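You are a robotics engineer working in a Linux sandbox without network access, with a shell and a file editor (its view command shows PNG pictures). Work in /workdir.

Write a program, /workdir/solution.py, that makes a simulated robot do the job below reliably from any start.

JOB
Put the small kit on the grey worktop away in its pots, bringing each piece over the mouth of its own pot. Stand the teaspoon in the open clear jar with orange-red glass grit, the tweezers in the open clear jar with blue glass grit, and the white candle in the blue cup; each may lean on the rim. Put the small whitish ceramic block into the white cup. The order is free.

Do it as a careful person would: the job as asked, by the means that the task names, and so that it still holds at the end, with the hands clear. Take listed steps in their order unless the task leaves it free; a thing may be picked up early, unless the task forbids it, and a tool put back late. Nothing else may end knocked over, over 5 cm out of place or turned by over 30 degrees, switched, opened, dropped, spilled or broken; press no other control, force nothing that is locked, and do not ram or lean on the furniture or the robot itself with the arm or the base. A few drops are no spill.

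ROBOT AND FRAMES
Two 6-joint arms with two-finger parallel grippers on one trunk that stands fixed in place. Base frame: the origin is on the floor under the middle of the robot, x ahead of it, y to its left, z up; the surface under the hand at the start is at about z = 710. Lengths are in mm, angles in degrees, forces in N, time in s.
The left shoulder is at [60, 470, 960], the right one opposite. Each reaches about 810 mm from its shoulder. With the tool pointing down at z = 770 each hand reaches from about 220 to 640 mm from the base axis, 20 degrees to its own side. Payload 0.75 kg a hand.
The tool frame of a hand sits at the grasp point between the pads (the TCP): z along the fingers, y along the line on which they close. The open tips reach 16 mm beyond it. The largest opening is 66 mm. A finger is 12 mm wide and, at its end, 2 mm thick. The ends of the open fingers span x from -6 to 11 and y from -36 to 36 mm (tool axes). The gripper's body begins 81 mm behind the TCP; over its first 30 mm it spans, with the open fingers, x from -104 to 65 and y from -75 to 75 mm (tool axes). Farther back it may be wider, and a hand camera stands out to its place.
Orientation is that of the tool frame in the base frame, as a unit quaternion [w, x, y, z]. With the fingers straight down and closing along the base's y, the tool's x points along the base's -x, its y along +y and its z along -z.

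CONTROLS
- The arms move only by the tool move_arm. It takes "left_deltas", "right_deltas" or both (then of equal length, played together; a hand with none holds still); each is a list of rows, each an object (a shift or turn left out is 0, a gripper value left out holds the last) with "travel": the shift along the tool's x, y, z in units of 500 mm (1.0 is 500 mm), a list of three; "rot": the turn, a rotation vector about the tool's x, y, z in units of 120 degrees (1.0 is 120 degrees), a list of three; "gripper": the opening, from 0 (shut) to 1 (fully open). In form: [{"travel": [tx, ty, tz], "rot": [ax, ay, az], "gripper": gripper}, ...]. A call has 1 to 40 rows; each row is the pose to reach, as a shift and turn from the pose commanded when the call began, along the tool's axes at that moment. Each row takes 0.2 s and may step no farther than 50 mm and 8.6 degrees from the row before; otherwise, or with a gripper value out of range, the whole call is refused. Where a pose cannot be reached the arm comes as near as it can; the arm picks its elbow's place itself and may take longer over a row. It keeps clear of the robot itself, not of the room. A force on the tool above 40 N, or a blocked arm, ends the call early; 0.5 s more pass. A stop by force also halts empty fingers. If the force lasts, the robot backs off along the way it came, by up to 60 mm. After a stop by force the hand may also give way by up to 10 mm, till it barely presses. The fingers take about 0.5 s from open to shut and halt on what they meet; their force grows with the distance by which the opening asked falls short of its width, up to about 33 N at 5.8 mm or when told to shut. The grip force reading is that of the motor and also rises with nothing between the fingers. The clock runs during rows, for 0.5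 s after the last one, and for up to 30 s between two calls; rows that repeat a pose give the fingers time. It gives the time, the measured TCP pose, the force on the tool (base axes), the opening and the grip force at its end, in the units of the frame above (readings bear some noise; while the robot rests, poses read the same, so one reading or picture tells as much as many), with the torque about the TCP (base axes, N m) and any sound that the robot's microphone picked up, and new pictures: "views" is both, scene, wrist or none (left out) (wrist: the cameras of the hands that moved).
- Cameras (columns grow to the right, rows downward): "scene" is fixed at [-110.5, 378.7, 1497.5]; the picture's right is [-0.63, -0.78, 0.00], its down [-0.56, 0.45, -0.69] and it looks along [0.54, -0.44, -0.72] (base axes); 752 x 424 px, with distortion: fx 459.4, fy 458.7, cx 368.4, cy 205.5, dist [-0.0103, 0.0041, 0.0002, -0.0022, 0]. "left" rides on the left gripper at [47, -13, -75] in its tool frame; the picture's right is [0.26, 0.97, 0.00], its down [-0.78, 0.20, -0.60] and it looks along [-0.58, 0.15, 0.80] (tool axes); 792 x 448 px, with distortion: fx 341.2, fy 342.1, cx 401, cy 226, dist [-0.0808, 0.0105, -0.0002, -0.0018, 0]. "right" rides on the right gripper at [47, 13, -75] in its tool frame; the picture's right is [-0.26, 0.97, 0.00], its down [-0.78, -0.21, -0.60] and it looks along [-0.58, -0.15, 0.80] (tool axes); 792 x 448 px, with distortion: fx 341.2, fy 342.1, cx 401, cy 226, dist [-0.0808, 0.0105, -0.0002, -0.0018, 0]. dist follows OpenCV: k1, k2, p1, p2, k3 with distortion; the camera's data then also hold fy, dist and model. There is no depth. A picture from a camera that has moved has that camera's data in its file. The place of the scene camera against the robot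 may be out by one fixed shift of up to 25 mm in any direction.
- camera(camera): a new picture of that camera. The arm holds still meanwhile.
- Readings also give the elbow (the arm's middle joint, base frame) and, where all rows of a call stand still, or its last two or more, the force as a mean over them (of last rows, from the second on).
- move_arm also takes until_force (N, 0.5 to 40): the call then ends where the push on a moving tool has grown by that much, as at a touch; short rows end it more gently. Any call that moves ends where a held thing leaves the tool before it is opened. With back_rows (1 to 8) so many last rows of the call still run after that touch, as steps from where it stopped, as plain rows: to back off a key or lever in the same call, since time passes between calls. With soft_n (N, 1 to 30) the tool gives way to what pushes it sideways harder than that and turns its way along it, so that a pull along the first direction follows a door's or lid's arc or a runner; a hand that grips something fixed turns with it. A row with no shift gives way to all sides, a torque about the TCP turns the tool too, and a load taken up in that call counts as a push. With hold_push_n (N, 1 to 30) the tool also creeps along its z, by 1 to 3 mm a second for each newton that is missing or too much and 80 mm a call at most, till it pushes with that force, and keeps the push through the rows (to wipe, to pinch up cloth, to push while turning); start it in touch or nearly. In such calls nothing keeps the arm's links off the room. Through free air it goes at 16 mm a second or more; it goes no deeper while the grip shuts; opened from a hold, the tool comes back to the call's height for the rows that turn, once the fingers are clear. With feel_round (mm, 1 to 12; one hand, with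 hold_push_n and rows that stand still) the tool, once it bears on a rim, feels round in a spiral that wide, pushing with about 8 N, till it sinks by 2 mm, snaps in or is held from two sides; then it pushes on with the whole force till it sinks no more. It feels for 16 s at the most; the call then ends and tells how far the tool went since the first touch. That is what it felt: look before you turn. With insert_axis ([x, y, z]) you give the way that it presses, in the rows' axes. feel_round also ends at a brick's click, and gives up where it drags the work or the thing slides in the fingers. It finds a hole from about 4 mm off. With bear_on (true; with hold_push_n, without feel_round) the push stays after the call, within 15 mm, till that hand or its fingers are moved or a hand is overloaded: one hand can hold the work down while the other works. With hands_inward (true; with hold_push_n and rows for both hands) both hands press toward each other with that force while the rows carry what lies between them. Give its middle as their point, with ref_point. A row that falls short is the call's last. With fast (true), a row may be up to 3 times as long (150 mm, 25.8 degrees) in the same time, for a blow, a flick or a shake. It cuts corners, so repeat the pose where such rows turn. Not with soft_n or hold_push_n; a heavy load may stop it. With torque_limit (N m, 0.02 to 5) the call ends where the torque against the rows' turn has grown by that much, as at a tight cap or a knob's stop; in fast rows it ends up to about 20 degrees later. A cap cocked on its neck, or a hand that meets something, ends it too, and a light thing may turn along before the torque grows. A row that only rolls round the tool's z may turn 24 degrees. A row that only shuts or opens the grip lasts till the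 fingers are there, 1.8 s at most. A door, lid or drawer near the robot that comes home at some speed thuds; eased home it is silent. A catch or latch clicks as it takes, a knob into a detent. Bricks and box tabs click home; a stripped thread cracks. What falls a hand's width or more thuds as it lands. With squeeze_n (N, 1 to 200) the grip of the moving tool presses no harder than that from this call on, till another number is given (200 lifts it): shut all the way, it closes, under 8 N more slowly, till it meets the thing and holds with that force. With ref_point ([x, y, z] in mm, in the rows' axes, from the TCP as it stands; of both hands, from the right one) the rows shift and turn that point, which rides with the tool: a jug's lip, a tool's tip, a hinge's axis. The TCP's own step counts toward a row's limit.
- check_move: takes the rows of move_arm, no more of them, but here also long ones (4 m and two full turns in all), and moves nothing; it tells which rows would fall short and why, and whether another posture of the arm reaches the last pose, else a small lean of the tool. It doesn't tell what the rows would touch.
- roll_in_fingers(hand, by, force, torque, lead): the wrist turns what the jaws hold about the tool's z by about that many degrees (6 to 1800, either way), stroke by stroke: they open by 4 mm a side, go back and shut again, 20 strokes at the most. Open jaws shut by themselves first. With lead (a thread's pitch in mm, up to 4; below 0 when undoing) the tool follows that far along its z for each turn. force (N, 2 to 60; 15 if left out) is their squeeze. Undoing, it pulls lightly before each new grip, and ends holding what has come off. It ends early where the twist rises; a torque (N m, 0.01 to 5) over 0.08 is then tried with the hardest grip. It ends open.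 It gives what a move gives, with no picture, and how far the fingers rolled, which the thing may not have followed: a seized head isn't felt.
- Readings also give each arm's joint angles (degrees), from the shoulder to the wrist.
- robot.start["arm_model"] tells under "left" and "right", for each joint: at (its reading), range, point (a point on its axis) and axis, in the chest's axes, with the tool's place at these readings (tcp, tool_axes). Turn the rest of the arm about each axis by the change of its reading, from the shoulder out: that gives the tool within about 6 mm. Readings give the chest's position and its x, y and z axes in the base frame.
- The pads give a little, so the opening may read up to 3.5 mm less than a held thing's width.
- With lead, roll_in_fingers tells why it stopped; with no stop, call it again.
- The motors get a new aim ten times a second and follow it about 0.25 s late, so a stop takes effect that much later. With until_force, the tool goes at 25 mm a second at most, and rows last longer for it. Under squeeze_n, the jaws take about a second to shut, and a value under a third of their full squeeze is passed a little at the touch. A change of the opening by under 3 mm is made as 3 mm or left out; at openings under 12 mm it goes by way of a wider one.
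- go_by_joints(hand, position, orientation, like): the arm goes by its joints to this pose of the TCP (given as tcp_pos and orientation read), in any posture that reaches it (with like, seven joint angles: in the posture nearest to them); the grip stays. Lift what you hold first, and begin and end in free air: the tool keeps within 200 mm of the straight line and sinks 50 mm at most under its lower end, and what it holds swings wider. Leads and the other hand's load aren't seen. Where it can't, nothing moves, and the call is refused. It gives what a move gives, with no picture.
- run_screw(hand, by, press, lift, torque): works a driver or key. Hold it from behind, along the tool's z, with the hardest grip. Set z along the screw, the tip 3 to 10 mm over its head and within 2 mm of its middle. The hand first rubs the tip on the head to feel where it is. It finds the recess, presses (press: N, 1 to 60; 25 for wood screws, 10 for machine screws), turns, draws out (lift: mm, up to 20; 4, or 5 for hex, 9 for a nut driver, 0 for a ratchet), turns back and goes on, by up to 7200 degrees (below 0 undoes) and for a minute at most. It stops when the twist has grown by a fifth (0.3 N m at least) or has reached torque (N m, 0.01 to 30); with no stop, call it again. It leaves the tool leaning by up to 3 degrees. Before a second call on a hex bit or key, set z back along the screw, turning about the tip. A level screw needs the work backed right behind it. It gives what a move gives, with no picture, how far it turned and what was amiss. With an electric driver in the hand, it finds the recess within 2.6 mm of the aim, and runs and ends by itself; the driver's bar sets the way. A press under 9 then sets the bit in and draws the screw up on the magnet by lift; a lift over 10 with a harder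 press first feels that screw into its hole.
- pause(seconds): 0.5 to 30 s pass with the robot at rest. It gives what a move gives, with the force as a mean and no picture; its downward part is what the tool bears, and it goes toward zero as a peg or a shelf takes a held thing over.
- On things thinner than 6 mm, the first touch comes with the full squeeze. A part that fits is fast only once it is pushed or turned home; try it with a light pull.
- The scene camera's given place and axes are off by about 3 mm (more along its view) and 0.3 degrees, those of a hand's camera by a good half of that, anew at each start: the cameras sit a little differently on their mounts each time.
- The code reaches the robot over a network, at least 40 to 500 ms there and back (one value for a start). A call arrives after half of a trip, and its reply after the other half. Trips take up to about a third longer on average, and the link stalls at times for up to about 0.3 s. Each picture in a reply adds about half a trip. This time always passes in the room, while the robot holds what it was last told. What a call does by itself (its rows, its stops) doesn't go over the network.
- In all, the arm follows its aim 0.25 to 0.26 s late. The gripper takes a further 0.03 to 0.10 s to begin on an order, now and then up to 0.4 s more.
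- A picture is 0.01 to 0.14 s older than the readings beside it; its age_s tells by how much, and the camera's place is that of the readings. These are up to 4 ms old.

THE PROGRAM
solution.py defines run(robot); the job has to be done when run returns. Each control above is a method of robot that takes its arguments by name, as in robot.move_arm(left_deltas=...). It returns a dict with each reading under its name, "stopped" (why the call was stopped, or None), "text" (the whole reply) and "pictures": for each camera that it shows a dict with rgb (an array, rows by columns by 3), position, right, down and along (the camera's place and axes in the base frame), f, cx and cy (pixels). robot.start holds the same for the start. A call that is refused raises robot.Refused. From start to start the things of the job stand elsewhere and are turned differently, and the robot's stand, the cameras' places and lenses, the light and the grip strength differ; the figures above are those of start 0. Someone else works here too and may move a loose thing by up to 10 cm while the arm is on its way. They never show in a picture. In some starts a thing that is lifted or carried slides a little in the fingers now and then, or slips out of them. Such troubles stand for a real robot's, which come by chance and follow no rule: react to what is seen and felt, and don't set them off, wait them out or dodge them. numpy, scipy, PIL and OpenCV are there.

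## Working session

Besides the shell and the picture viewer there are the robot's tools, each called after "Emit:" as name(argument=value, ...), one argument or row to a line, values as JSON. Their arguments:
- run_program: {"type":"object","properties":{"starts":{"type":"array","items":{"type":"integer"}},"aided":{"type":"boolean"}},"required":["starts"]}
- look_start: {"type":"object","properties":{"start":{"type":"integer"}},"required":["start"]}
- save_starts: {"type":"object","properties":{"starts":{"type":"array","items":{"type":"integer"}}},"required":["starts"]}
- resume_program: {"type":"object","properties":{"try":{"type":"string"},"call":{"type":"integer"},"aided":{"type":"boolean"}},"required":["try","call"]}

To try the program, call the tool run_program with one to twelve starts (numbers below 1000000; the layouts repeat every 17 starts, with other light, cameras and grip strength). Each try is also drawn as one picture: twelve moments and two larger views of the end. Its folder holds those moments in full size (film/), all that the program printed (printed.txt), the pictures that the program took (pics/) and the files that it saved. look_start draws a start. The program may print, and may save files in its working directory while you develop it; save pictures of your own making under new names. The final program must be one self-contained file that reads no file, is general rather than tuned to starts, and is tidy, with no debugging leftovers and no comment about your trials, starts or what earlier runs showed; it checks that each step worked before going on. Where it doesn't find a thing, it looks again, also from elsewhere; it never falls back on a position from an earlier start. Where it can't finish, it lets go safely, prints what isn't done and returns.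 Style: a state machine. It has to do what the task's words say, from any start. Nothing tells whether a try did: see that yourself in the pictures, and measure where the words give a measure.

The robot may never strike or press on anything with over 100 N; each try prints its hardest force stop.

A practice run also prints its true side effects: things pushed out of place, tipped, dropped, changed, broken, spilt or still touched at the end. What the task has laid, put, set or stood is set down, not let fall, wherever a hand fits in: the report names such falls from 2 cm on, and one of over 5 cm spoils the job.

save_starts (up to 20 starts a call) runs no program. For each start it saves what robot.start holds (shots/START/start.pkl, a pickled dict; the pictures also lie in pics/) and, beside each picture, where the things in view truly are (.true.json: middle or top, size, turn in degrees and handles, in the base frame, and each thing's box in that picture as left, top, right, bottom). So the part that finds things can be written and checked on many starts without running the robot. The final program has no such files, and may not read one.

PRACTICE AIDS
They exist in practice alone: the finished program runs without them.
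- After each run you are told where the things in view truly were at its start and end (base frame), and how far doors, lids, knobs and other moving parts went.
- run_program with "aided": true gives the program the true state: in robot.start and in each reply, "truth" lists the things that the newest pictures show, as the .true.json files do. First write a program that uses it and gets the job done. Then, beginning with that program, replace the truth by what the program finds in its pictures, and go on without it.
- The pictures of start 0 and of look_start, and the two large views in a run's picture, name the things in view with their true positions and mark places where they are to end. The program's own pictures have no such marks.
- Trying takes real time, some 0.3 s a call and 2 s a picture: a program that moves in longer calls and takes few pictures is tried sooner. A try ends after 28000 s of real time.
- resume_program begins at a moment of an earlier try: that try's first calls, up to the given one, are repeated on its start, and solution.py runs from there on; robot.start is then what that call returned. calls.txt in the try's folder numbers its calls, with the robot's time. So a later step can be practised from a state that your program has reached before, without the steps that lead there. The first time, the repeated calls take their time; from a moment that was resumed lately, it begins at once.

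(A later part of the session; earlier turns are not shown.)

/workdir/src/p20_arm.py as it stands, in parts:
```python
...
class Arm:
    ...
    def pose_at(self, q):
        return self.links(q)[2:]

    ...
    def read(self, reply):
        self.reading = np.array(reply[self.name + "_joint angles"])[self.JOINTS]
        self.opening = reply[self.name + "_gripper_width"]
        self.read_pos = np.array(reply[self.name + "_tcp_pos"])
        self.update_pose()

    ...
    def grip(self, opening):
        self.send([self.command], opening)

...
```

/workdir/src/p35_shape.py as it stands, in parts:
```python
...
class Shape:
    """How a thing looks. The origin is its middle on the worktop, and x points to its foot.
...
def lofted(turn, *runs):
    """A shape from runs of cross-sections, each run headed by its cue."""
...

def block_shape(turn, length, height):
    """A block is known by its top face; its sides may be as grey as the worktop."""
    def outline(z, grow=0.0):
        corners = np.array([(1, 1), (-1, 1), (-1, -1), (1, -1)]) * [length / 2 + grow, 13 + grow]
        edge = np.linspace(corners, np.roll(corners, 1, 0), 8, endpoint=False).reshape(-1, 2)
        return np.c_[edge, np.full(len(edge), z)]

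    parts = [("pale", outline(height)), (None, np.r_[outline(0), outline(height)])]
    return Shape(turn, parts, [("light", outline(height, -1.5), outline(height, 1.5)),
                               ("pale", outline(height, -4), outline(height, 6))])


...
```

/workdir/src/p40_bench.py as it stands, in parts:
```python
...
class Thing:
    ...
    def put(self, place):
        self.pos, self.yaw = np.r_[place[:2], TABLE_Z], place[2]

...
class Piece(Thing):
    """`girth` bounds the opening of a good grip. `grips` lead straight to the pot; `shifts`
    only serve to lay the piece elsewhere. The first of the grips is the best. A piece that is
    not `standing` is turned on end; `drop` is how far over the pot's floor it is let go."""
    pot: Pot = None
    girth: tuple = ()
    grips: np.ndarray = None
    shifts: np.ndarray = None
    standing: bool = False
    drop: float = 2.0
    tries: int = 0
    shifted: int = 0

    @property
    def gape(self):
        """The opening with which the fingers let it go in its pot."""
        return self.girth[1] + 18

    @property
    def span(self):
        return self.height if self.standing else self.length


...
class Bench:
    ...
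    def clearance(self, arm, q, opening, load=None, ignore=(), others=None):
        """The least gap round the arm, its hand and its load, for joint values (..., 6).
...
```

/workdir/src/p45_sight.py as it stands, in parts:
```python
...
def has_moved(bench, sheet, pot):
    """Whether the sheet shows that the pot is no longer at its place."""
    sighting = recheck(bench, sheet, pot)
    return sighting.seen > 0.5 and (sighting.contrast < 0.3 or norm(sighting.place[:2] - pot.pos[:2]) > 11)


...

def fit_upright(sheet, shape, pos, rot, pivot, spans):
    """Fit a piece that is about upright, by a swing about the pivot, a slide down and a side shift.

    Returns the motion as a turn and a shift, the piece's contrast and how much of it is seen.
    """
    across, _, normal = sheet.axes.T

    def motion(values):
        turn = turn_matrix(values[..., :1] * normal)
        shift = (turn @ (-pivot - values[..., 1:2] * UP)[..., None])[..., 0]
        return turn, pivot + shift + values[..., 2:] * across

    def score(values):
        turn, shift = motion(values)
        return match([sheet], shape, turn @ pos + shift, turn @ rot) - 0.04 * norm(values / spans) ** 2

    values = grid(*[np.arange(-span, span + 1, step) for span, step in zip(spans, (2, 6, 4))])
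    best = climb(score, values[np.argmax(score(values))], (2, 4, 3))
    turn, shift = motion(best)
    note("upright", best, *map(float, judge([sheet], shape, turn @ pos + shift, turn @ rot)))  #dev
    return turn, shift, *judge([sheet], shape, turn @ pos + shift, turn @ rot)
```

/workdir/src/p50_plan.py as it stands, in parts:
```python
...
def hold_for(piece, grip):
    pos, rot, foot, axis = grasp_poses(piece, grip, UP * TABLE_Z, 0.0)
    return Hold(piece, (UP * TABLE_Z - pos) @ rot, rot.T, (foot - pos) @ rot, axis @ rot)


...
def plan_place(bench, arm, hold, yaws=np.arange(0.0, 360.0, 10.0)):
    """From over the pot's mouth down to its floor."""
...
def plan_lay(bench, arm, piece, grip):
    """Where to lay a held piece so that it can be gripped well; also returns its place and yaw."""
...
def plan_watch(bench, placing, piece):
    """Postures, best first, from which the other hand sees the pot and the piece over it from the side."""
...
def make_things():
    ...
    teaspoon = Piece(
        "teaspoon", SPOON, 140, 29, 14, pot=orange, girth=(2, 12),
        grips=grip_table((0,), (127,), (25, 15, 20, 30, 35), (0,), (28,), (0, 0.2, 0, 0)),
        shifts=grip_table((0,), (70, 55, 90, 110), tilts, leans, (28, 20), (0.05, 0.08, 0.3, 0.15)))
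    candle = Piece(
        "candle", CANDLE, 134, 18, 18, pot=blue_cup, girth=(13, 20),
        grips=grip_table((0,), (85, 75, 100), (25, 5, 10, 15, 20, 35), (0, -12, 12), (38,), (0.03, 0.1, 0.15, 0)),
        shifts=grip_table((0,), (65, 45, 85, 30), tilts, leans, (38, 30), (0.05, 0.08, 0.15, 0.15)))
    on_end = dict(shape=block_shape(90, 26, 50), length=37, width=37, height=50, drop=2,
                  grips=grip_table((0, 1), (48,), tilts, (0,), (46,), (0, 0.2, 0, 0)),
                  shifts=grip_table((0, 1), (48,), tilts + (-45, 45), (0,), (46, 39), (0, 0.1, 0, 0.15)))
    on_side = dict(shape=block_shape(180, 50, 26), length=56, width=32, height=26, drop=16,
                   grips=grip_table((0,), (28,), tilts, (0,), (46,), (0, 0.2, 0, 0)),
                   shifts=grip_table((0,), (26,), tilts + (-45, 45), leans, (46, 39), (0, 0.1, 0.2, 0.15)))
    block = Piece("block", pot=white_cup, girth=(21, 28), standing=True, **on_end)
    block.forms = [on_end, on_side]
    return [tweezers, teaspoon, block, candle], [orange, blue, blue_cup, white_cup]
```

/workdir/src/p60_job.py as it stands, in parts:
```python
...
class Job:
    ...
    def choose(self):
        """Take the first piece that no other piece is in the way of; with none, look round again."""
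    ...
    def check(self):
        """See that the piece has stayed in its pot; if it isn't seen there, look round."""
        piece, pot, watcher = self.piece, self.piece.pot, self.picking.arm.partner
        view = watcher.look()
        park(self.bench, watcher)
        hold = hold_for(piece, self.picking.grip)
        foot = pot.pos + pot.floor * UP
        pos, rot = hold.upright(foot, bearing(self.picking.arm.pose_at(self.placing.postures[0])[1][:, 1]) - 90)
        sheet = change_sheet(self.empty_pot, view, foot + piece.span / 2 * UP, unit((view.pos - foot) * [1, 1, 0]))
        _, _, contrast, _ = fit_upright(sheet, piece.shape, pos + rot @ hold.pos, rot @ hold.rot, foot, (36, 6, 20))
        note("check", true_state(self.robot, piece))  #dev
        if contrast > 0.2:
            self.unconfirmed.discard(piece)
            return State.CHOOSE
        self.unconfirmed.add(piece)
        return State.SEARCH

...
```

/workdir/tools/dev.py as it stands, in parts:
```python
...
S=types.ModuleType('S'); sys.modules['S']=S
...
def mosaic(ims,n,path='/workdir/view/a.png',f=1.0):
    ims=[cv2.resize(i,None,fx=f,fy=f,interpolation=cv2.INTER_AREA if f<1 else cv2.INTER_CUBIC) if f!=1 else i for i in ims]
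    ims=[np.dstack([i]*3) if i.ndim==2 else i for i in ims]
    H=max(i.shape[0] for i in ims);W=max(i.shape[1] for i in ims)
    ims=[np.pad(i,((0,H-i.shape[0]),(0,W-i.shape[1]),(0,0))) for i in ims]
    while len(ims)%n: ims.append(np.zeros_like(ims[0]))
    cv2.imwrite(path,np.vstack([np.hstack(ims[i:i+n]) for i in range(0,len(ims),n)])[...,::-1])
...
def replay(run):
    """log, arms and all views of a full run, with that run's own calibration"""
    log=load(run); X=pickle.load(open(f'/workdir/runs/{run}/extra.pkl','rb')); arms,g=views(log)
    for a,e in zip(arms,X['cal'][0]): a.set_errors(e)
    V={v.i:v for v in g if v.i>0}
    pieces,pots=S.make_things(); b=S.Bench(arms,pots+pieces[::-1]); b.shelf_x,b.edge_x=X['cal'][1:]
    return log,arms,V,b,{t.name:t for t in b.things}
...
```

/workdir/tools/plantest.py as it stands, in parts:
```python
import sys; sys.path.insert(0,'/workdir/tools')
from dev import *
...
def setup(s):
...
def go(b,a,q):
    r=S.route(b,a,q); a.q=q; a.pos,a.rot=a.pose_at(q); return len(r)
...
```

```bash
cd /workdir && cat runs/010_start0/notes.txt | cut -c1-200
```

```text
[0] STATE SURVEY 
[98] find jar with orange-red grit 0 [486.9 -15.7   0. ] [4.6 7.  7.5]
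[98] find jar with blue grit 0 [532.4 123.7   0. ] [4.4 9.7 4.6]
[98] find blue cup 0 [511.5 297.6   0. ] [4.2 8.7 6.3]
[98] find white cup 0 [ 534.8 -155.1    0. ] [3.7 9.6 4.9]
[98] find candle 0 [350.3 333.5 360.5] [5.6 9.5 5.9]
[98] find block 0 [ 416.5 -234.5   11.7] [5.3 8.8 6.3 3.8 7.3 6.2]
[98] find teaspoon 0 [320.4 -43.2 258.4] [7.  8.5 7.8]
[98] find tweezers 0 [392.6 133.5 252.7] [8.  8.7 7.7]
[98] STATE CHOOSE 
[98] plan tweezers left [  0. 150.  15.   0.   1.  33.   4.] 18.05 False
[98] STATE APPROACH tweezers
[103] at 90.00 [-0.7  1.1 -1.4] TRUE [394.0, 130.0, 711.0] yaw -108.0 tilt 0 z [710.0, 712.0]
[103] recheck jar with orange-red grit [0. 0. 0.] 0.00 0.00
[103] recheck jar with blue grit [1.  0.7 0. ] 0.95 1.00
[103] recheck blue cup [0. 0. 0.] 0.00 0.00
[103] recheck white cup [0. 0. 0.] 0.00 0.00
[103] recheck tweezers [ 0.9 -0.9  0.2] 0.83 1.00
[105] at 32 [ 0.5 -1.   0.6] TRUE [419.0, 196.0, 711.0] yaw -109.0 tilt 0 z [710.0, 712.0]
[105] recheck tweezers [ 2.5  4.  -0. ] 0.11 1.00
[105] TROUBLE the tweezers is not where it was
[105] STATE RECOVER tweezers
[108] STATE SEARCH tweezers
[140] find jar with orange-red grit 0 [486.7 -15.9   0. ] [4.6 7.2 7.1]
[140] find jar with blue grit 0 [532.4 123.7   0. ] [4.3 9.6 4.5]
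[140] find blue cup 0 [511.2 297.1   0. ] [4.4 8.8 6.5]
[140] find white cup 0 [ 534.7 -155.4    0. ] [3.6 9.6 4.7]
[140] find candle 0 [351.  333.5 360.8] [5.4 9.3 6. ]
[140] find block 0 [ 416.4 -235.1   12.6] [5.7 8.7 6.9 4.2 7.1 6.9]
[140] find teaspoon 0 [320.2 -43.4 258.3] [7.  8.5 7.9]
[140] find tweezers 0 [417.3 199.4 251.2] [8.3 8.5 8.5]
[140] STATE CHOOSE tweezers
[140] plan tweezers left [  1. 128.  20.   0.   0.  28.   6.] 15.81 False
[140] STATE APPROACH tweezers
[145] at 90.00 [ 0.  -0.4  0.5] TRUE [419.0, 196.0, 711.0] yaw -109.0 tilt 0 z [710.0, 712.0]
[145] recheck jar with orange-red grit [0. 0. 0.] 0.00 0.00
[145] recheck jar with blue grit [1.6 0.  0. ] 0.97 1.00
[145] recheck blue cup [0. 0. 0.] 0.00 0.00
[145] recheck white cup [0. 0. 0.] 0.00 0.00
[145] recheck tweezers [ 5.1 -0.7  0. ] 0.77 0.61
[147] at 32 [ 0.5 -0.9  0.6] TRUE [419.0, 196.0, 711.0] yaw -109.0 tilt 0 z [710.0, 712.0]
[147] recheck tweezers [ 0.7 -0.5 -1.6] 0.71 0.48
[149] at 5 [-0.2  1.2 -1.6] TRUE [419.0, 196.0, 711.0] yaw -109.0 tilt 0 z [710.0, 712.0]
[149] recheck tweezers [ 0.5  1.2 -0.3] 0.56 0.43
[149] STATE GRASP tweezers
[150] touch 1.00 [ 0.7  2.  -1.9] [ 3.2 -5.7  4. ]
[151] touch 2.70 [ 1.  -2.1 -2. ] [-6.1  7.8  4.8]
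[152] touch 4.40 [ 1.2 -2.3 -2.1] [ 5.2 -6.8  7.1]
[153] touch 6.10 [ 1.2 -2.3 -2.1] [ 3.5 -4.9  8.8]
[155] shut 5.40 [-0.5 -2.1 -2.3] [ 0.4 -0.5  7. ]
[156] STATE WATCH tweezers
[160] recheck jar with blue grit [ 1.5 -2.   0. ] 0.92 1.00
[160] STATE CARRY tweezers
[164] recheck jar with blue grit [ 1.4 -1.5  0. ] 0.92 1.00
[164] upright [ 1.9  6.7 -2.9] 0.81 0.82
[164] hold 5.10 [ -1.5  -0.  139.8] TRUE [532.0, 118.0, 928.0] yaw 65.0 tilt 89 z [848.0, 1007.0]
[166] STATE LOWER tweezers
[168] upright [-0.9  0.8  1.5] 0.74 0.80
[168] hold 5.10 [-2.1  0.4 96.8] TRUE [531.0, 121.0, 890.0] yaw 157.0 tilt 92 z [810.0, 969.0]
[168] recheck jar with blue grit [ 1.5 -1.3  0. ] 0.92 1.00
[170] upright [-0.6  7.8  1.1] 0.48 0.81
[170] hold 5.10 [-0.5 -0.2 10.2] TRUE [532.0, 118.0, 805.0] yaw 147.0 tilt 92 z [725.0, 885.0]
[170] recheck jar with blue grit [ 1.5 -1.2  0. ] 0.90 1.00
[170] STATE RELEASE tweezers
[175] STATE CHECK tweezers
[178] upright [10.9  1.8  0.5] 0.32 1.00
[178] check TRUE [520.0, 121.0, 803.0] yaw 163.0 tilt 100 z [725.0, 882.0]
[178] STATE CHOOSE tweezers
[178] plan teaspoon left [  0. 127.  25.   0.   1.  28.   0.] 20.92 False
[178] STATE APPROACH teaspoon
[183] at 90.00 [-1.2 -0.4 -0.9] TRUE [320.0, -46.0, 717.0] yaw -102.0 tilt 0 z [710.0, 724.0]
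[183] recheck jar with orange-red grit [ 0.7 -1.7  0. ] 0.83 1.00
[183] recheck jar with blue grit [0. 0. 0.] 0.00 0.00
[183] recheck blue cup [0. 0. 0.] 0.00 0.00
[183] recheck white cup [2.9 1.7 0. ] 0.75 0.18
[183] recheck teaspoon [ 1.9 -0.8  1.6] 0.80 0.95
[185] at 32 [-0.9  2.8 -2.7] TRUE [320.0, -46.0, 717.0] yaw -102.0 tilt 0 z [710.0, 724.0]
[185] recheck teaspoon [ 0.  -0.2 -0.5] 0.78 0.99
[187] at 5 [ 1.1 -0.9  0.2] TRUE [320.0, -46.0, 717.0] yaw -102.0 tilt 0 z [710.0, 724.0]
[187] recheck teaspoon [ 0.   3.  -0.5] 0.64 0.79
[187] STATE GRASP teaspoon
[188] touch 1.00 [ 0.  -0.1 -1.1] [ 4.9 -5.2  8.1]
[189] touch 2.70 [ 0.3 -0.1 -1. ] [-14.2  15.2  10.5]
[190] touch 4.40 [ 0.8 -0.6 -1.1] [ 4.9 -4.6 13. ]
[192] shut 8.30 [ 1.9 -0.1 -1. ] [ 5.  -5.   5.1]
[193] STATE WATCH teaspoon
[196] recheck jar with orange-red grit [-1.4 -0.8  0. ] 0.61 1.00
[196] STATE CARRY teaspoon
[200] recheck jar with orange-red grit [-1.4 -0.9  0. ] 0.62 1.00
[200] upright [-1.3  1.2  2.9] 0.59 0.84
[200] hold 8.30 [ -2.1   0.5 139.2] TRUE [486.0, -18.0, 917.0] yaw 73.0 tilt 90 z [847.0, 987.0]
[202] STATE LOWER teaspoon
[204] upright [ 0.1  1.3 -0.1] 0.47 0.84
[204] hold 8.30 [-1.7  0.2 97.7] TRUE [484.0, -18.0, 877.0] yaw 29.0 tilt 92 z [807.0, 947.0]
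[204] recheck jar with orange-red grit [-1.4 -0.9  0. ] 0.63 1.00
[206] upright [-0.1 -0.2 -1.6] 0.34 0.80
[206] hold 8.30 [-1.8 -3.3 10.7] TRUE [484.0, -21.0, 791.0] yaw 15.0 tilt 92 z [720.0, 861.0]
[206] recheck jar with orange-red grit [-0.5 -2.   0. ] 0.52 1.00
[206] STATE RELEASE teaspoon
[211] STATE CHECK teaspoon
[213] upright [-14.6   4.5  -5.1] 0.34 1.00
[213] check TRUE [495.0, -29.0, 790.0] yaw 142.0 tilt 78 z [719.0, 860.0]
[213] STATE CHOOSE teaspoon
[213] plan block right [  1.   48.  -16.    0.    1.   46.    3.2] 21.64 False
[213] STATE APPROACH block
[217] at 90.00 [-1.  -0.7 -1.9] TRUE [416.0, -239.0, 735.0] yaw -169.0 tilt 0 z [710.0, 760.0]
[217] recheck jar with orange-red grit [-1.   1.4  0. ] 0.45 0.60
[217] recheck jar with blue grit [0. 0. 0.] 0.00 0.00
[217] recheck blue cup [0. 0. 0.] 0.00 0.00
[217] recheck white cup [ 1.7 -3.3  0. ] -0.00 0.00
[217] recheck block [ 0.3 -1.5 -1.7] 0.83 1.00
[219] at 32 [-0.9 -1.4 -0.8] TRUE [416.0, -239.0, 735.0] yaw -169.0 tilt 0 z [710.0, 760.0]
[219] recheck block [-0.3 -0.2 -0.7] 0.86 1.00
[221] at 5 [1.5 0.3 1.3] TRUE [416.0, -239.0, 735.0] yaw -169.0 tilt 0 z [710.0, 760.0]
[221] recheck block [0.3 0.2 0.1] 0.86 1.00
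[221] STATE GRASP block
[226] shut 25.00 [1.4 2.3 0.1] [-0.1 -0.7 -2.1]
[227] STATE WATCH block
[232] recheck white cup [ 2.7 -3.2  0. ] 0.80 0.95
[232] STATE CARRY block
[235] recheck white cup [ 2.2 -3.9  0. ] 0.68 0.95
[235] Traceback (most recent call last):
  File "solution.py", line 1637, in run
    _run(_Spy(robot))
    ~~~~^^^^^^^^^^^^^
  File "solution.py", line 1599, in run
    Job(robot).run()
    ~~~~~~~~~~~~~~^^
  File "solution.py", line 1299, in run
    state = getattr(self, state.name.lower())()
  File "solution.py", line 1497, in carry
    arm.hold = self.measure_hold(view) or arm.hold
               ~~~~~~~~~~~~~~~~~^^^^^^
  File "solution.py", line 1481, in measure_hold
    turn, shift, contrast, seen = fit_upright(sheet, self.piece.shape, arm.pos + arm.rot @ hold.pos,
                                  ~~~~~~~~~~~^^^^^^^^^^^^^^^^^^^^^^^^^^^^^^^^^^^^^^^^^^^^^^^^^^^^^^^
                                              arm.rot @ hold.rot, pivot, (60, 18, 4))
                                              ^^^^^^^^^^^^^^^^^^^^^^^^^^^^^^^^^^^^^^^
  File "solution.py", line 972, in fit_upright
    best = climb(score, values[np.argmax(score(values))], (2, 4, 3))
                                         ~~~~~^^^^^^^^
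  File "solution.py", line 969, in score
    return match([sheet], shape, turn @ pos + shift, turn @ rot) - 0.04 * norm(values / spans) ** 2
           ~~~~~^^^^^^^^^^^^^^^^^^^^^^^^^^^^^^^^^^^^^^^^^^^^^^^^
  File "solution.py", line 835, in match
    total += weight * sheet.sample(cue, world).sum(1)
                      ~~~~~~~~~~~~^^^^^^^^^^^^
  File "solution.py", line 757, in sample
    image = (self.valid * (1 if cue is None else 2 * self.cues[cue] - 1)).astype(np.float32)
                                                     ~~~~~~~~~^^^^^
KeyError: 'light'
```

View /workdir/runs/010_start0/film.png

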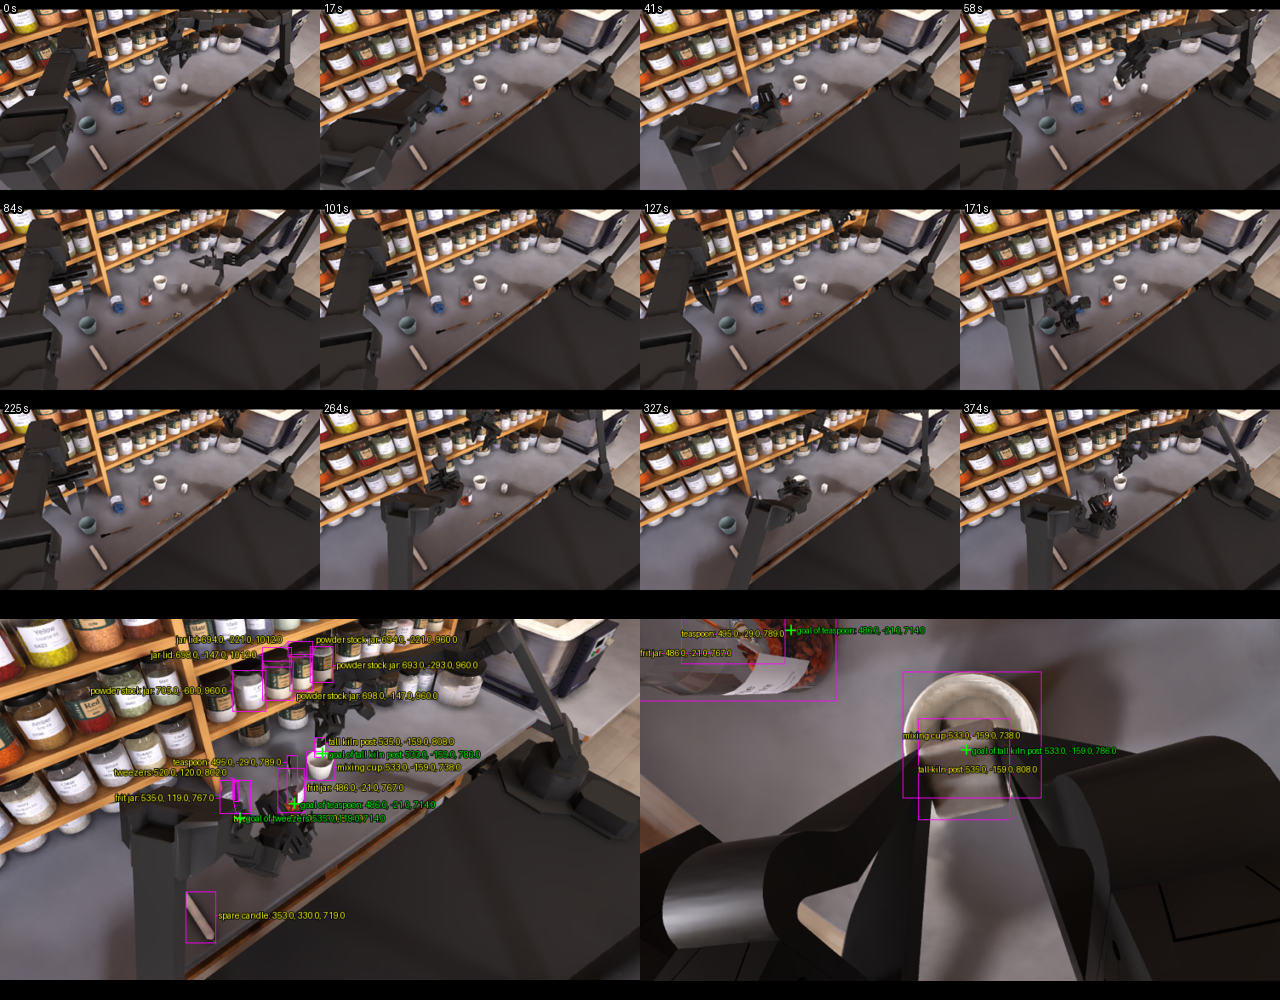

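```bash
cd /workdir && grep -v "0.00 0.00" runs/010_start1/notes.txt | cut -c1-200 | head -120
```

```text
[0] STATE SURVEY 
[98] find jar with orange-red grit 0 [482.  -44.1   0. ] [4.7 8.9 6.4]
[98] find jar with blue grit 0 [464.8  91.6   0. ] [5.8 9.5 6.7]
[98] find blue cup 0 [513.8 208.3   0. ] [3.1 9.5 4. ]
[98] find white cup 0 [ 494.9 -210.8    0. ] [4.7 8.6 7.2]
[98] find candle 0 [355.5 280.  360.2] [5.9 9.5 6.2]
[98] find block 0 [ 517.3 -340.5   78.3] [3.8 9.6 5.2 2.8 5.3 5.6]
[98] find teaspoon 0 [ 356.3 -230.8  260.1] [5.6 8.2 6.4]
[98] find tweezers 0 [479.5 354.   81.5] [7.9 8.8 7.4]
[98] STATE CHOOSE 
[98] plan tweezers left [  1. 128.  20.   0.   1.  28.   6.] 15.81 False
[98] STATE APPROACH tweezers
[103] at 90.00 [0.1 0.4 0.4] TRUE [477.0, 353.0, 711.0] yaw 81.0 tilt 0 z [710.0, 712.0]
[103] recheck jar with blue grit [ 0.5 -3.   0. ] 0.63 0.56
[103] recheck blue cup [2.8 1.  0. ] 0.30 0.55
[103] TROUBLE the blue cup is not where it was
[103] STATE RECOVER tweezers
[105] STATE SEARCH tweezers
[137] find jar with orange-red grit 0 [481.9 -43.8   0. ] [4.8 9.1 6.3]
[137] find jar with blue grit 0 [464.5  92.3   0. ] [6.  9.5 6.8]
[137] find blue cup 0 [513.9 208.5   0. ] [3.4 9.4 4.5]
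[137] find white cup 0 [ 495.  -209.9    0. ] [4.5 8.4 7.2]
[137] find candle 0 [354.4 279.7 360.5] [5.8 9.4 6.1]
[137] find block 0 [ 518.2 -340.5   80.1] [4.  9.6 5.5 2.8 5.2 5.8]
[137] find teaspoon 0 [ 355.8 -231.6  259.2] [4.7 8.3 5.5]
[137] find tweezers 0 [479.5 353.6  81.5] [7.1 8.8 6.6]
[137] STATE CHOOSE tweezers
[137] plan tweezers left [  1. 128.  20.   0.   1.  28.   6.] 15.81 False
[137] STATE APPROACH tweezers
[142] at 90.00 [-0.6  0.3 -1.2] TRUE [477.0, 353.0, 711.0] yaw 81.0 tilt 0 z [710.0, 712.0]
[142] recheck jar with blue grit [-0.3 -3.7  0. ] 0.73 0.53
[142] recheck blue cup [2.3 1.2 0. ] 0.32 0.54
[142] recheck tweezers [ 0.2 -0.1 -1.2] 0.85 0.92
[144] at 32 [ 1.8 -0.2  0.2] TRUE [477.0, 353.0, 711.0] yaw 81.0 tilt 0 z [710.0, 712.0]
[144] recheck tweezers [-0.3 -2.6  0.3] 0.77 1.00
[146] at 5 [-1.4  0.3 -0.3] TRUE [477.0, 353.0, 711.0] yaw 81.0 tilt 0 z [710.0, 712.0]
[146] recheck tweezers [-0.9 -1.1  0.9] 0.60 1.00
[146] STATE GRASP tweezers
[147] touch 1.00 [-0.3  0.6  1.3] [ 3.5  3.5 12.3]
[148] touch 2.70 [-0.1  0.6  0.9] [ 5.9  3.9 18.1]
[150] shut 5.60 [1.6 0.7 1.2] [5.5 1.  8.5]
[151] STATE WATCH tweezers
[155] recheck jar with blue grit [-1.9  0.5  0. ] 0.77 1.00
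[155] STATE CARRY tweezers
[159] recheck jar with blue grit [-1.2  0.7  0. ] 0.76 1.00
[159] upright [1.6 6.3 0.7] 0.51 0.83
[159] hold 5.00 [ -2.4   0.8 140.5] TRUE [465.0, 93.0, 928.0] yaw -144.0 tilt 91 z [849.0, 1008.0]
[162] STATE LOWER tweezers
[164] upright [-0.9 -3.   1.2] 0.57 0.82
[164] hold 5.00 [-1.8  1.3 97.5] TRUE [463.0, 94.0, 892.0] yaw -20.0 tilt 90 z [812.0, 971.0]
[164] recheck jar with blue grit [-1.4  0.9  0. ] 0.76 1.00
[166] upright [ 0.5  4.3 -0.3] 0.57 0.81
[166] hold 5.00 [-0.5 -1.4 11. ] TRUE [464.0, 92.0, 805.0] yaw 42.0 tilt 90 z [725.0, 884.0]
[166] recheck jar with blue grit [-1.5  1.9  0. ] 0.67 1.00
[166] STATE RELEASE tweezers
[171] STATE CHECK tweezers
[174] upright [8.2 1.9 0.8] 0.54 1.00
[174] check TRUE [449.0, 98.0, 804.0] yaw 159.0 tilt 99 z [724.0, 883.0]
[174] STATE CHOOSE tweezers
[174] plan teaspoon right [  0. 127.  25.   0.   1.  28.   0.] 20.92 False
[174] STATE APPROACH teaspoon
[179] at 90.00 [-1.4 -2.3 -2. ] TRUE [352.0, -229.0, 717.0] yaw -101.0 tilt 0 z [710.0, 724.0]
[179] recheck white cup [ 0.3 -1.8  0. ] 0.71 0.36
[179] recheck teaspoon [ 0.  -5.1 -2.5] 0.65 0.88
[181] at 32 [ 0.7 -0.3 -0.7] TRUE [335.0, -312.0, 717.0] yaw -101.0 tilt 0 z [710.0, 724.0]
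[181] recheck teaspoon [-0.7 -0.5  0.2] 0.32 0.97
[183] at 5 [0.6 1.5 0.7] TRUE [335.0, -312.0, 717.0] yaw -101.0 tilt 0 z [710.0, 724.0]
[183] recheck teaspoon [-1.5 -2.8 -0.2] 0.29 0.75
[183] STATE GRASP teaspoon
[184] touch 1.00 [-0.   2.3  2.3] [-5.1 -2.3  7.4]
[186] shut 0.00 [0.4 1.9 2.4] [-11.3 -11.2   8. ]
[186] TROUBLE the fingers shut to 0 mm on the teaspoon
[186] STATE RECOVER teaspoon
[189] STATE SEARCH teaspoon
[221] find jar with orange-red grit 0 [481.9 -43.7   0. ] [4.8 9.2 5.8]
[221] find jar with blue grit 0 [464.2  92.    0. ] [6.  9.3 6.8]
[221] find blue cup 0 [514.1 207.8   0. ] [2.7 9.6 3.4]
[221] find white cup 0 [ 495.5 -210.8    0. ] [4.5 8.5 7.3]
[221] find candle 0 [354.5 280.1 360.6] [5.8 9.6 6.1]
[221] find block 0 [ 518.1 -340.7   78.7] [3.8 9.6 5.3 2.7 5.1 5.6]
[221] find teaspoon 0 [ 338.4 -314.4  259. ] [4.5 8.  5.4]
[221] find tweezers 0 [325.  267.9  -1.7] [1.7 3.3 2.5]
[221] STATE CHOOSE teaspoon
[221] plan teaspoon right [  0. 127.  25.   0.   0.  28.   0.] 20.92 False
[221] STATE APPROACH teaspoon
[226] at 90.00 [ 0.7  1.1 -1.2] TRUE [335.0, -312.0, 717.0] yaw -101.0 tilt 0 z [710.0, 724.0]
[226] recheck teaspoon [2.8 1.8 1.7] 0.83 0.60
[228] at 32 [-1.   1.3 -0. ] TRUE [335.0, -312.0, 717.0] yaw -101.0 tilt 0 z [710.0, 724.0]
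[228] recheck teaspoon [ 0.3  1.  -2.1] 0.69 0.43
[230] at 5 [0.7 1.7 0.5] TRUE [335.0, -312.0, 717.0] yaw -101.0 tilt 0 z [710.0, 724.0]
[230] recheck teaspoon [0.1 1.5 1. ] 0.66 0.36
[230] STATE GRASP teaspoon
[231] touch 1.00 [1.9 2.6 1.1] [-3.4 -3.9  9.5]
[232] touch 2.70 [1.8 2.6 1. ] [ 4.2  5.5 10.9]
[234] shut 8.10 [1.9 2.5 1.1] [4.8 4.9 6.8]
[235] STATE WATCH teaspoon
[239] recheck jar with orange-red grit [ 1.2 -3.7  0. ] 0.96 1.00
[239] STATE CARRY teaspoon
[243] recheck jar with orange-red grit [ 1.4 -3.7  0. ] 0.93 1.00
[243] upright [-12.1   8.5  -0.2] 0.81 0.87
[243] hold 8.30 [ -1.4   0.7 140.5] TRUE [491.0, -39.0, 912.0] yaw 16.0 tilt 101 z [841.0, 982.0]
[247] recheck jar with orange-red grit [ 1.4 -3.5  0. ] 0.93 1.00
[247] upright [0.5 1.  0. ] 0.69 0.88
[247] hold 8.30 [  0.    1.2 142.2] TRUE [477.0, -41.0, 921.0] yaw 104.0 tilt 89 z [850.0, 992.0]
[247] STATE LOWER teaspoon
[249] upright [-0.2  0.7  1.3] 0.79 0.88
[249] hold 8.30 [-2.1  1.2 98.4] TRUE [476.0, -40.0, 878.0] yaw 105.0 tilt 89 z [807.0, 948.0]
[249] recheck jar with orange-red grit [ 1.4 -3.5  0. ] 0.92 1.00
[251] upright [ 1.8  6.7 -0.6] 0.45 0.87
[251] hold 8.30 [-1.2  1.3 10.7] TRUE [475.0, -39.0, 790.0] yaw 101.0 tilt 89 z [720.0, 861.0]
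[251] recheck jar with orange-red grit [ 1.9 -4.2  0. ] 0.75 1.00
[251] STATE RELEASE teaspoon
[256] STATE CHECK teaspoon
[259] upright [3.3 2.3 1.7] 0.48 1.00
[259] check TRUE [488.0, -46.0, 789.0] yaw 143.0 tilt 77 z [718.0, 860.0]
[259] STATE CHOOSE teaspoon
[259] plan block right [ 0. 48.  0.  0.  0. 46.  0.] 25.00 False
[259] STATE APPROACH block
[264] at 90.00 [-0.6  2.  -1.4] TRUE [515.0, -339.0, 735.0] yaw -6.0 tilt 0 z [710.0, 760.0]
[264] recheck block [0.  2.5 2.3] 0.81 1.00
```

```bash
cd /workdir && cat > /tmp/v1.py <<'E'
import sys; sys.path.insert(0,'/workdir/tools')
from dev import *
log,arms,V,b,T=replay('010_start0')
l2,a2,V2,b2,T2=replay('010_start1')
print(sorted(V2)[-6:])
mosaic([V[i].rgb for i in (164,178,200,213,232,235)]+[V2[103].rgb,V2[max(V2)].rgb],2)
E
python /tmp/v1.py
```

```text
[257, 264, 266, 268, 275, 277]Traceback (most recent call last):
  File "/tmp/v1.py", line 6, in <module>
    mosaic([V[i].rgb for i in (164,178,200,213,232,235)]+[V2[103].rgb,V2[max(V2)].rgb],2)
            ~^^^
KeyError: 178
```

View /workdir/view/a.png

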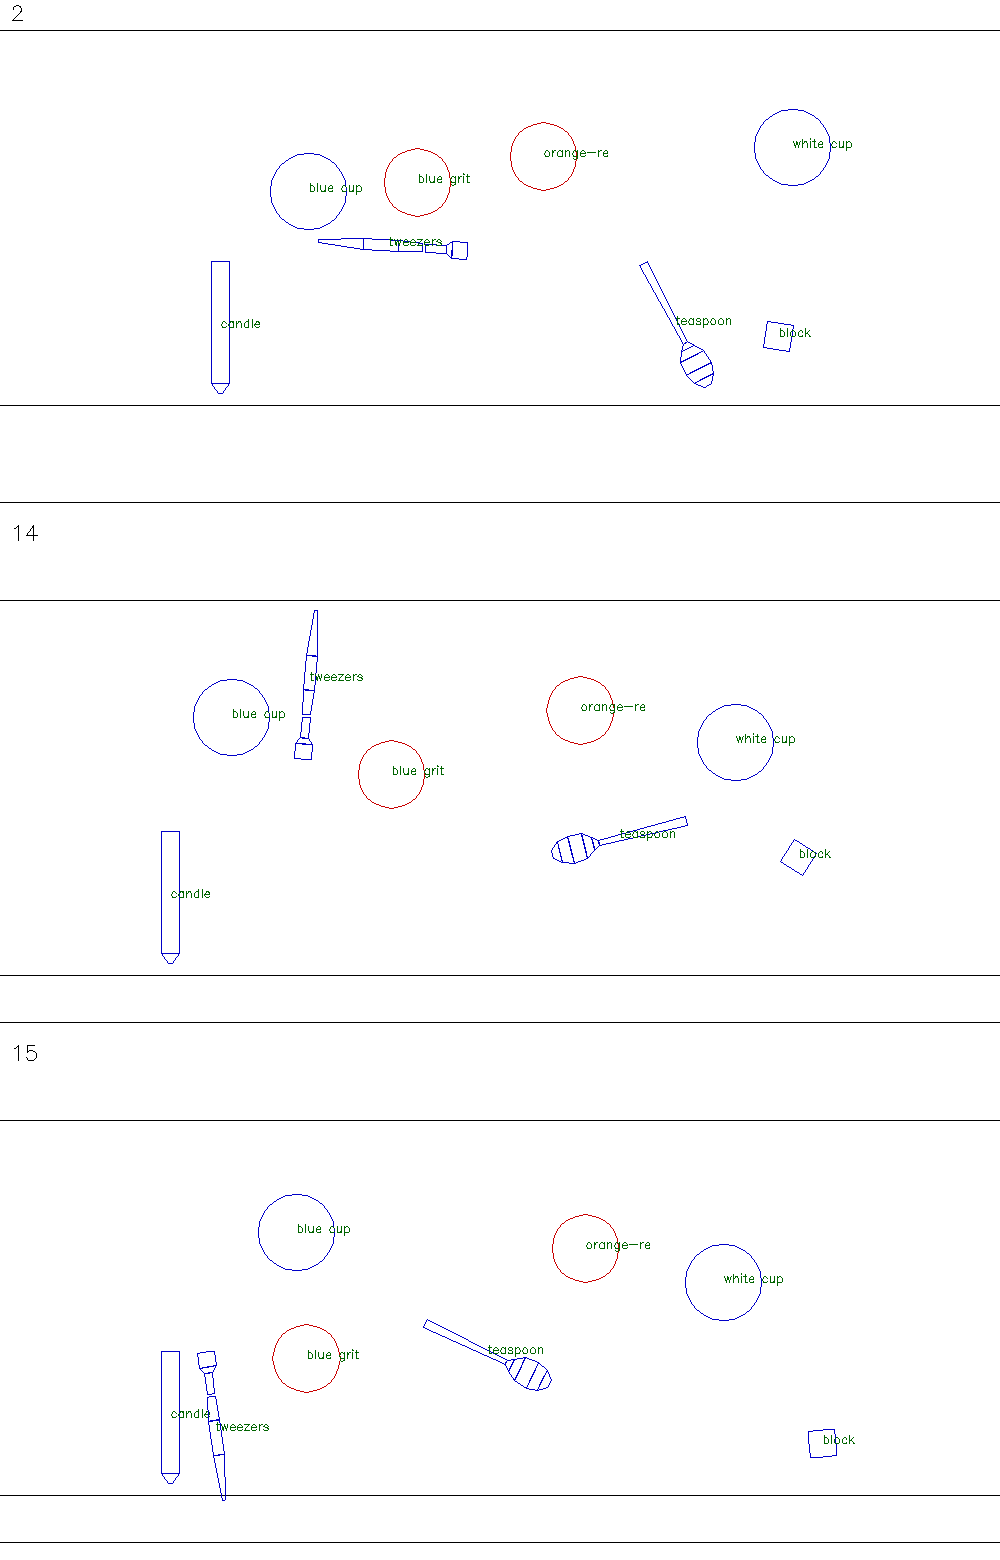

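```bash
cd /workdir && cat > /tmp/v1.py <<'E'
import sys; sys.path.insert(0,'/workdir/tools')
from dev import *
log,arms,V,b,T=replay('010_start0')
l2,a2,V2,b2,T2=replay('010_start1')
print(sorted(V)[-22:])
mosaic([V[i].rgb for i in (164,176,200,212,232,235)]+[V2[103].rgb,V2[max(V2)].rgb],2)
E
python /tmp/v1.py
```

```text
[139, 145, 147, 149, 160, 164, 168, 170, 176, 183, 185, 187, 196, 200, 204, 206, 212, 217, 219, 221, 232, 235]
```

View /workdir/view/a.png

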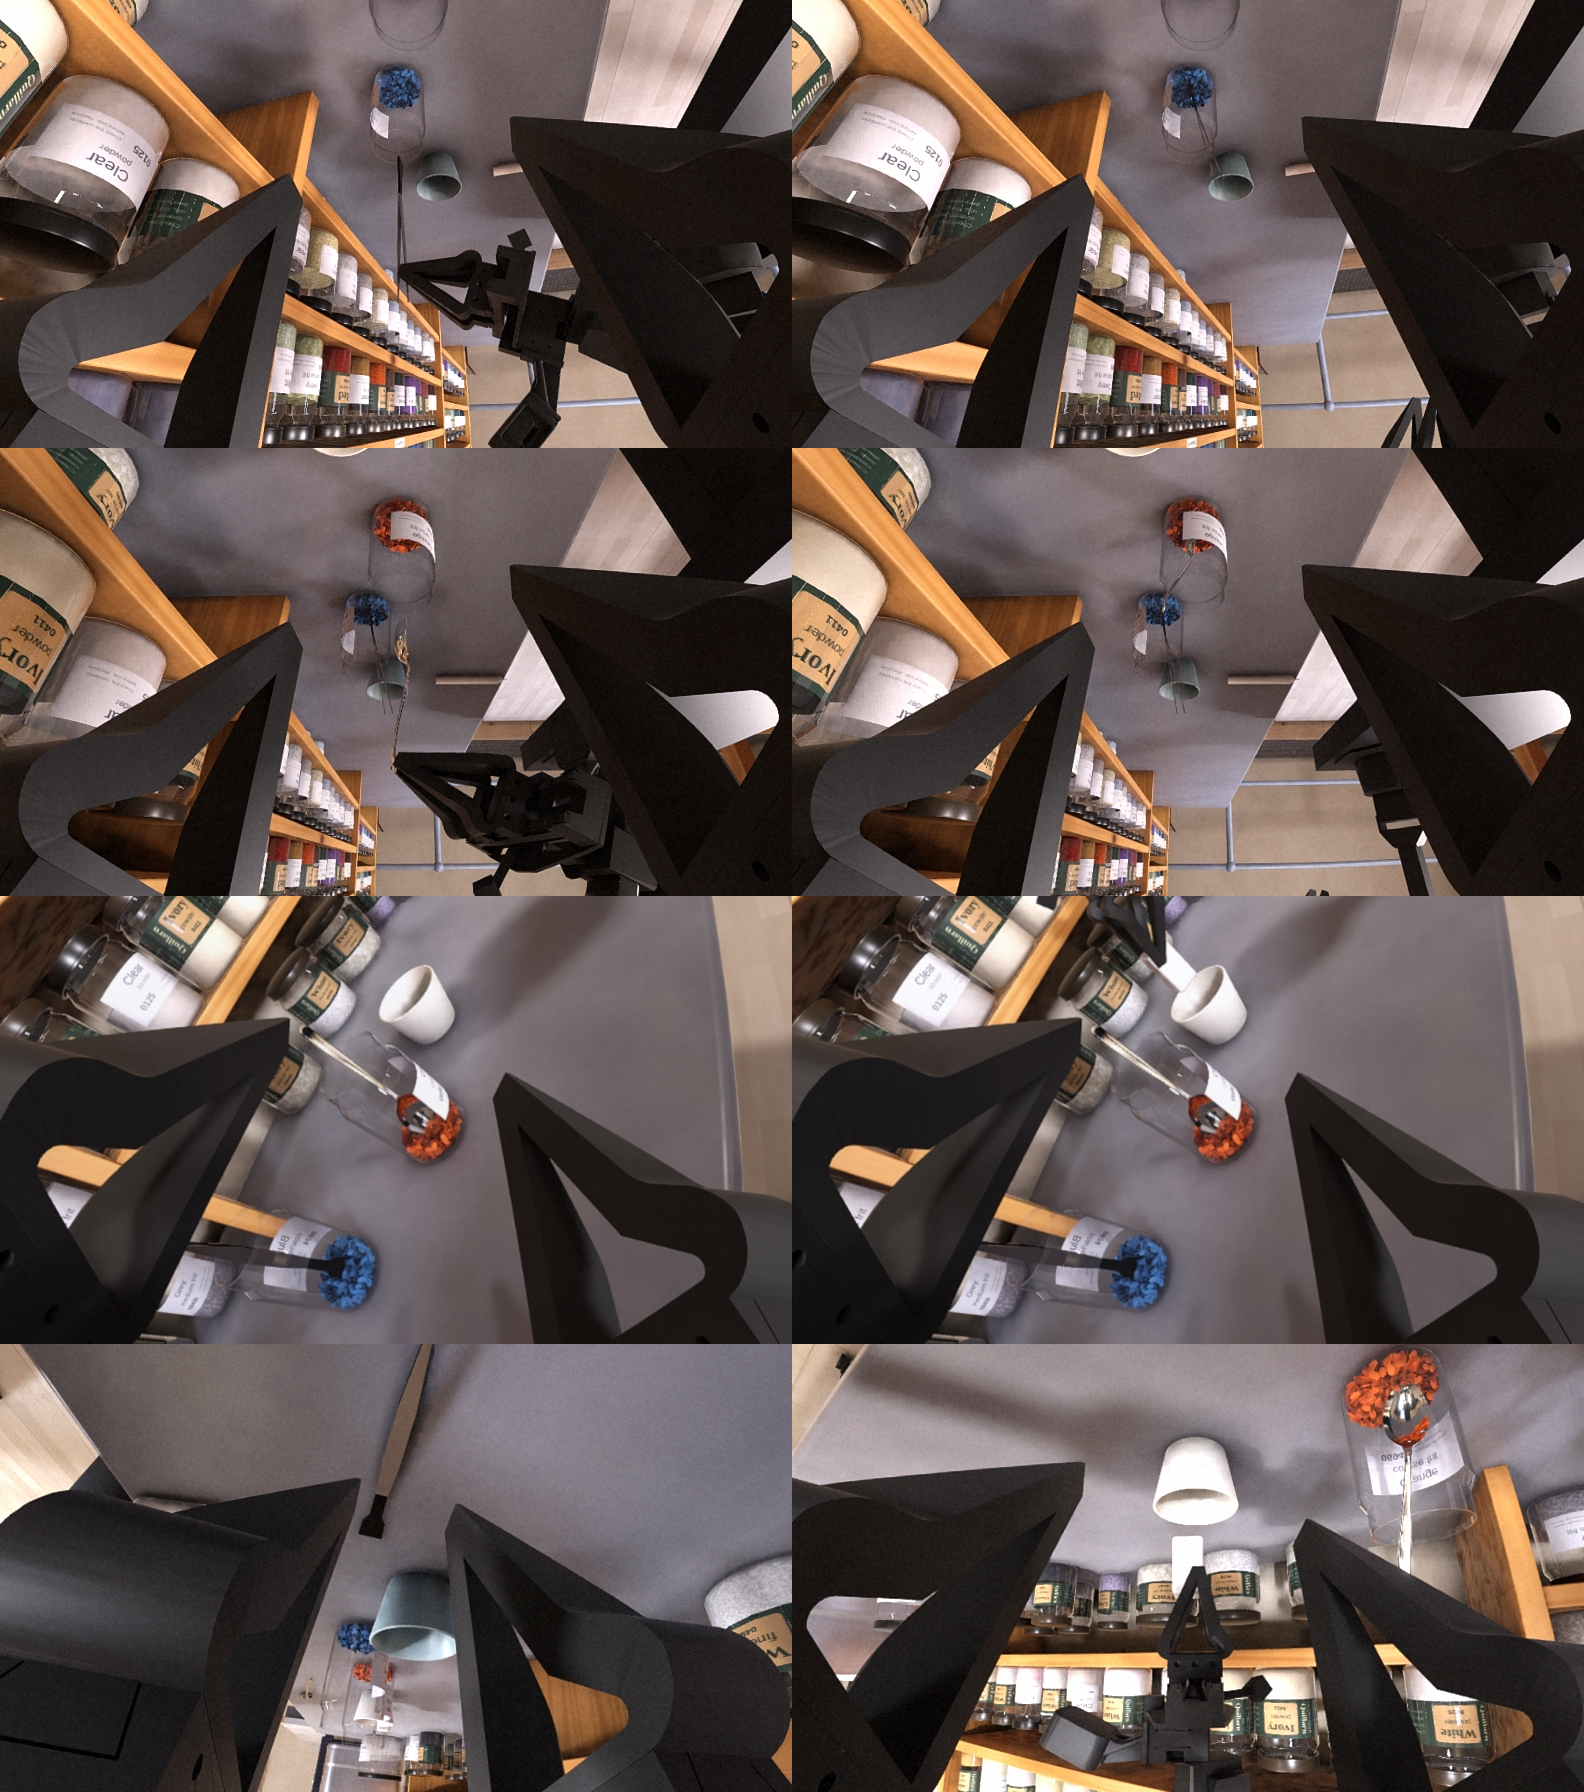

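```bash
cd /workdir && python - <<'E'
import re
def sub(f,a,b,n=1):
    s=open(f).read(); assert s.count(a)>=1,(f,a); open(f,'w').write(s.replace(a,b) if n==0 else s.replace(a,b,n))
sub('src/p35_shape.py','''def block_shape(turn, length, height):
    """A block is known by its top face; its sides may be as grey as the worktop."""
    def outline(z, grow=0.0):
        corners = np.array([(1, 1), (-1, 1), (-1, -1), (1, -1)]) * [length / 2 + grow, 13 + grow]
        edge = np.linspace(corners, np.roll(corners, 1, 0), 8, endpoint=False).reshape(-1, 2)
        return np.c_[edge, np.full(len(edge), z)]

    parts = [("pale", outline(height)), (None, np.r_[outline(0), outline(height)])]
    return Shape(turn, parts, [("light", outline(height, -1.5), outline(height, 1.5)),
                               ("pale", outline(height, -4), outline(height, 6))])
''','''def block_looks(turn, length, height):
    """A block on the worktop is known by its top face, as its sides may be grey; held, by its outline."""
    def outline(z, grow=0.0):
        corners = np.array([(1, 1), (-1, 1), (-1, -1), (1, -1)]) * [length / 2 + grow, 13 + grow]
        edge = np.linspace(corners, np.roll(corners, 1, 0), 8, endpoint=False).reshape(-1, 2)
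        return np.c_[edge, np.full(len(edge), z)]

    parts = [("pale", outline(height)), (None, np.r_[outline(0), outline(height)])]
    samples = [("light", outline(height, -1.5), outline(height, 1.5)), ("pale", outline(height, -4), outline(height, 6))]
    return dict(shape=Shape(turn, parts, samples), profile=lofted(turn, ("pale", outline(0), outline(height))))
''')
sub('src/p50_plan.py','dict(shape=block_shape(90, 26, 50), ','dict(block_looks(90, 26, 50), ')
sub('src/p50_plan.py','dict(shape=block_shape(180, 50, 26), ','dict(block_looks(180, 50, 26), ')
sub('src/p40_bench.py','''    pot: Pot = None
    girth''','''    pot: Pot = None
    profile: Shape = None
    girth''')
sub('src/p45_sight.py','def fit_upright(sheet, shape, pos, rot, pivot, spans):','def fit_upright(sheet, piece, pos, rot, pivot, spans):')
sub('src/p45_sight.py','''    across, _, normal = sheet.axes.T
''','''    across, _, normal = sheet.axes.T
    shape = piece.profile or piece.shape
''')
sub('src/p60_job.py','fit_upright(sheet, self.piece.shape,','fit_upright(sheet, self.piece,')
sub('src/p60_job.py','fit_upright(sheet, piece.shape,','fit_upright(sheet, piece,')
sub('src/p45_sight.py','sighting.contrast < 0.3 or norm','sighting.contrast < 0.2 or norm')
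E
cat > tools/ed.py <<'E'
def sub(f,a,b,n=1):
    f='/workdir/src/'+f; s=open(f).read(); assert s.count(a)>=1,(f,a); assert n==0 or s.count(a)==1,('many',f,a); open(f,'w').write(s.replace(a,b))
E
cat > /tmp/r9.py <<'E'
import sys; sys.path.insert(0,'/workdir/tools')
from plantest import *
J=setup(9); b=J.bench
orig=S.route
def dbg(bench,arm,goal):
    try: return orig(bench,arm,goal)
    except S.Trouble:
        print('from',arm.q,arm.pos,'to',goal,arm.pose_at(goal)[0],'hold',arm.hold is not None,'partner',arm.partner.pos)
        q=np.linspace(arm.q,goal,15); print(bench.clearance(arm,q,arm.opening,arm.hold)); print(arm.pose_at(q)[0][:,2])
        raise
S.route=dbg
for _ in range(3):
    if J.choose().name!='APPROACH': break
    p,pl=J.piece,J.picking; a=pl.arm; print(p.name,a.name,pl.grip,pl.merit,pl.shifting)
    go(b,a.partner,a.partner.home); a.opening=pl.grip[5]; R=[go(b,a,pl.postures[0])]; a.hold=S.hold_for(p,pl.grip); p.pos=None; a.opening=10
    if pl.shifting:
        la,m,y=S.plan_lay(b,a,p,pl.grip); R+=[go(b,a,la.postures[0])]; p.put(np.r_[m[:2],y]); p.shifted+=1; a.hold=None; print(m,y)
    else:
        pc=S.plan_place(b,a,a.hold); W=S.plan_watch(b,pc,p)
        R+=[go(b,a.partner,W[0]),go(b,a,pc.postures[0])]; a.hold=None; p.pot.content=p; a.opening=p.gape; R+=[go(b,a,a.home),go(b,a.partner,a.partner.home)]
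E
python /tmp/r9.py 2>&1 | tail -22; ./build.py dev
```

```text
tweezers left [ 0.  65.  -8.   0.   0.  30.   1.4] 20.91229959933125 True
[380. 245. 710.] 180.0
tweezers left [  0. 150.  15.   0.   1.  33.   4.] 17.747071763264113 False
from [  26.8   39.1   79.6    6.9   74.9 -155.8] [453.5 245.  818.2] to [ 67.7  15.  111.3  89.5 -63.3 123.5] [ 396.3  121.  1005. ] hold True partner [ 411.2  -48.4 1001.7]
[ 46.9  12.  -21.7   7.7  15.2  10.4  14.8  -9.6 -12.7 -15.4 -11.8  -0.4  17.6  21.6  19. ]
[ 818.2  820.4  828.5  841.8  859.   878.8  899.9  920.8  940.4  957.9  972.6  984.3  993.3  999.9 1005. ]
Traceback (most recent call last):
  File "/tmp/r9.py", line 20, in <module>
    R+=[go(b,a.partner,W[0]),go(b,a,pc.postures[0])]; a.hold=None; p.pot.content=p; a.opening=p.gape; R+=[go(b,a,a.home),go(b,a.partner,a.partner.home)]
                             ~~^^^^^^^^^^^^^^^^^^^^
  File "/workdir/tools/plantest.py", line 14, in go
    r=S.route(b,a,q); a.q=q; a.pos,a.rot=a.pose_at(q); return len(r)
  File "/tmp/r9.py", line 6, in dbg
    try: return orig(bench,arm,goal)
                ~~~~^^^^^^^^^^^^^^^^
  File "sol", line 1203, in route
S.Trouble: no free way for the left arm
```

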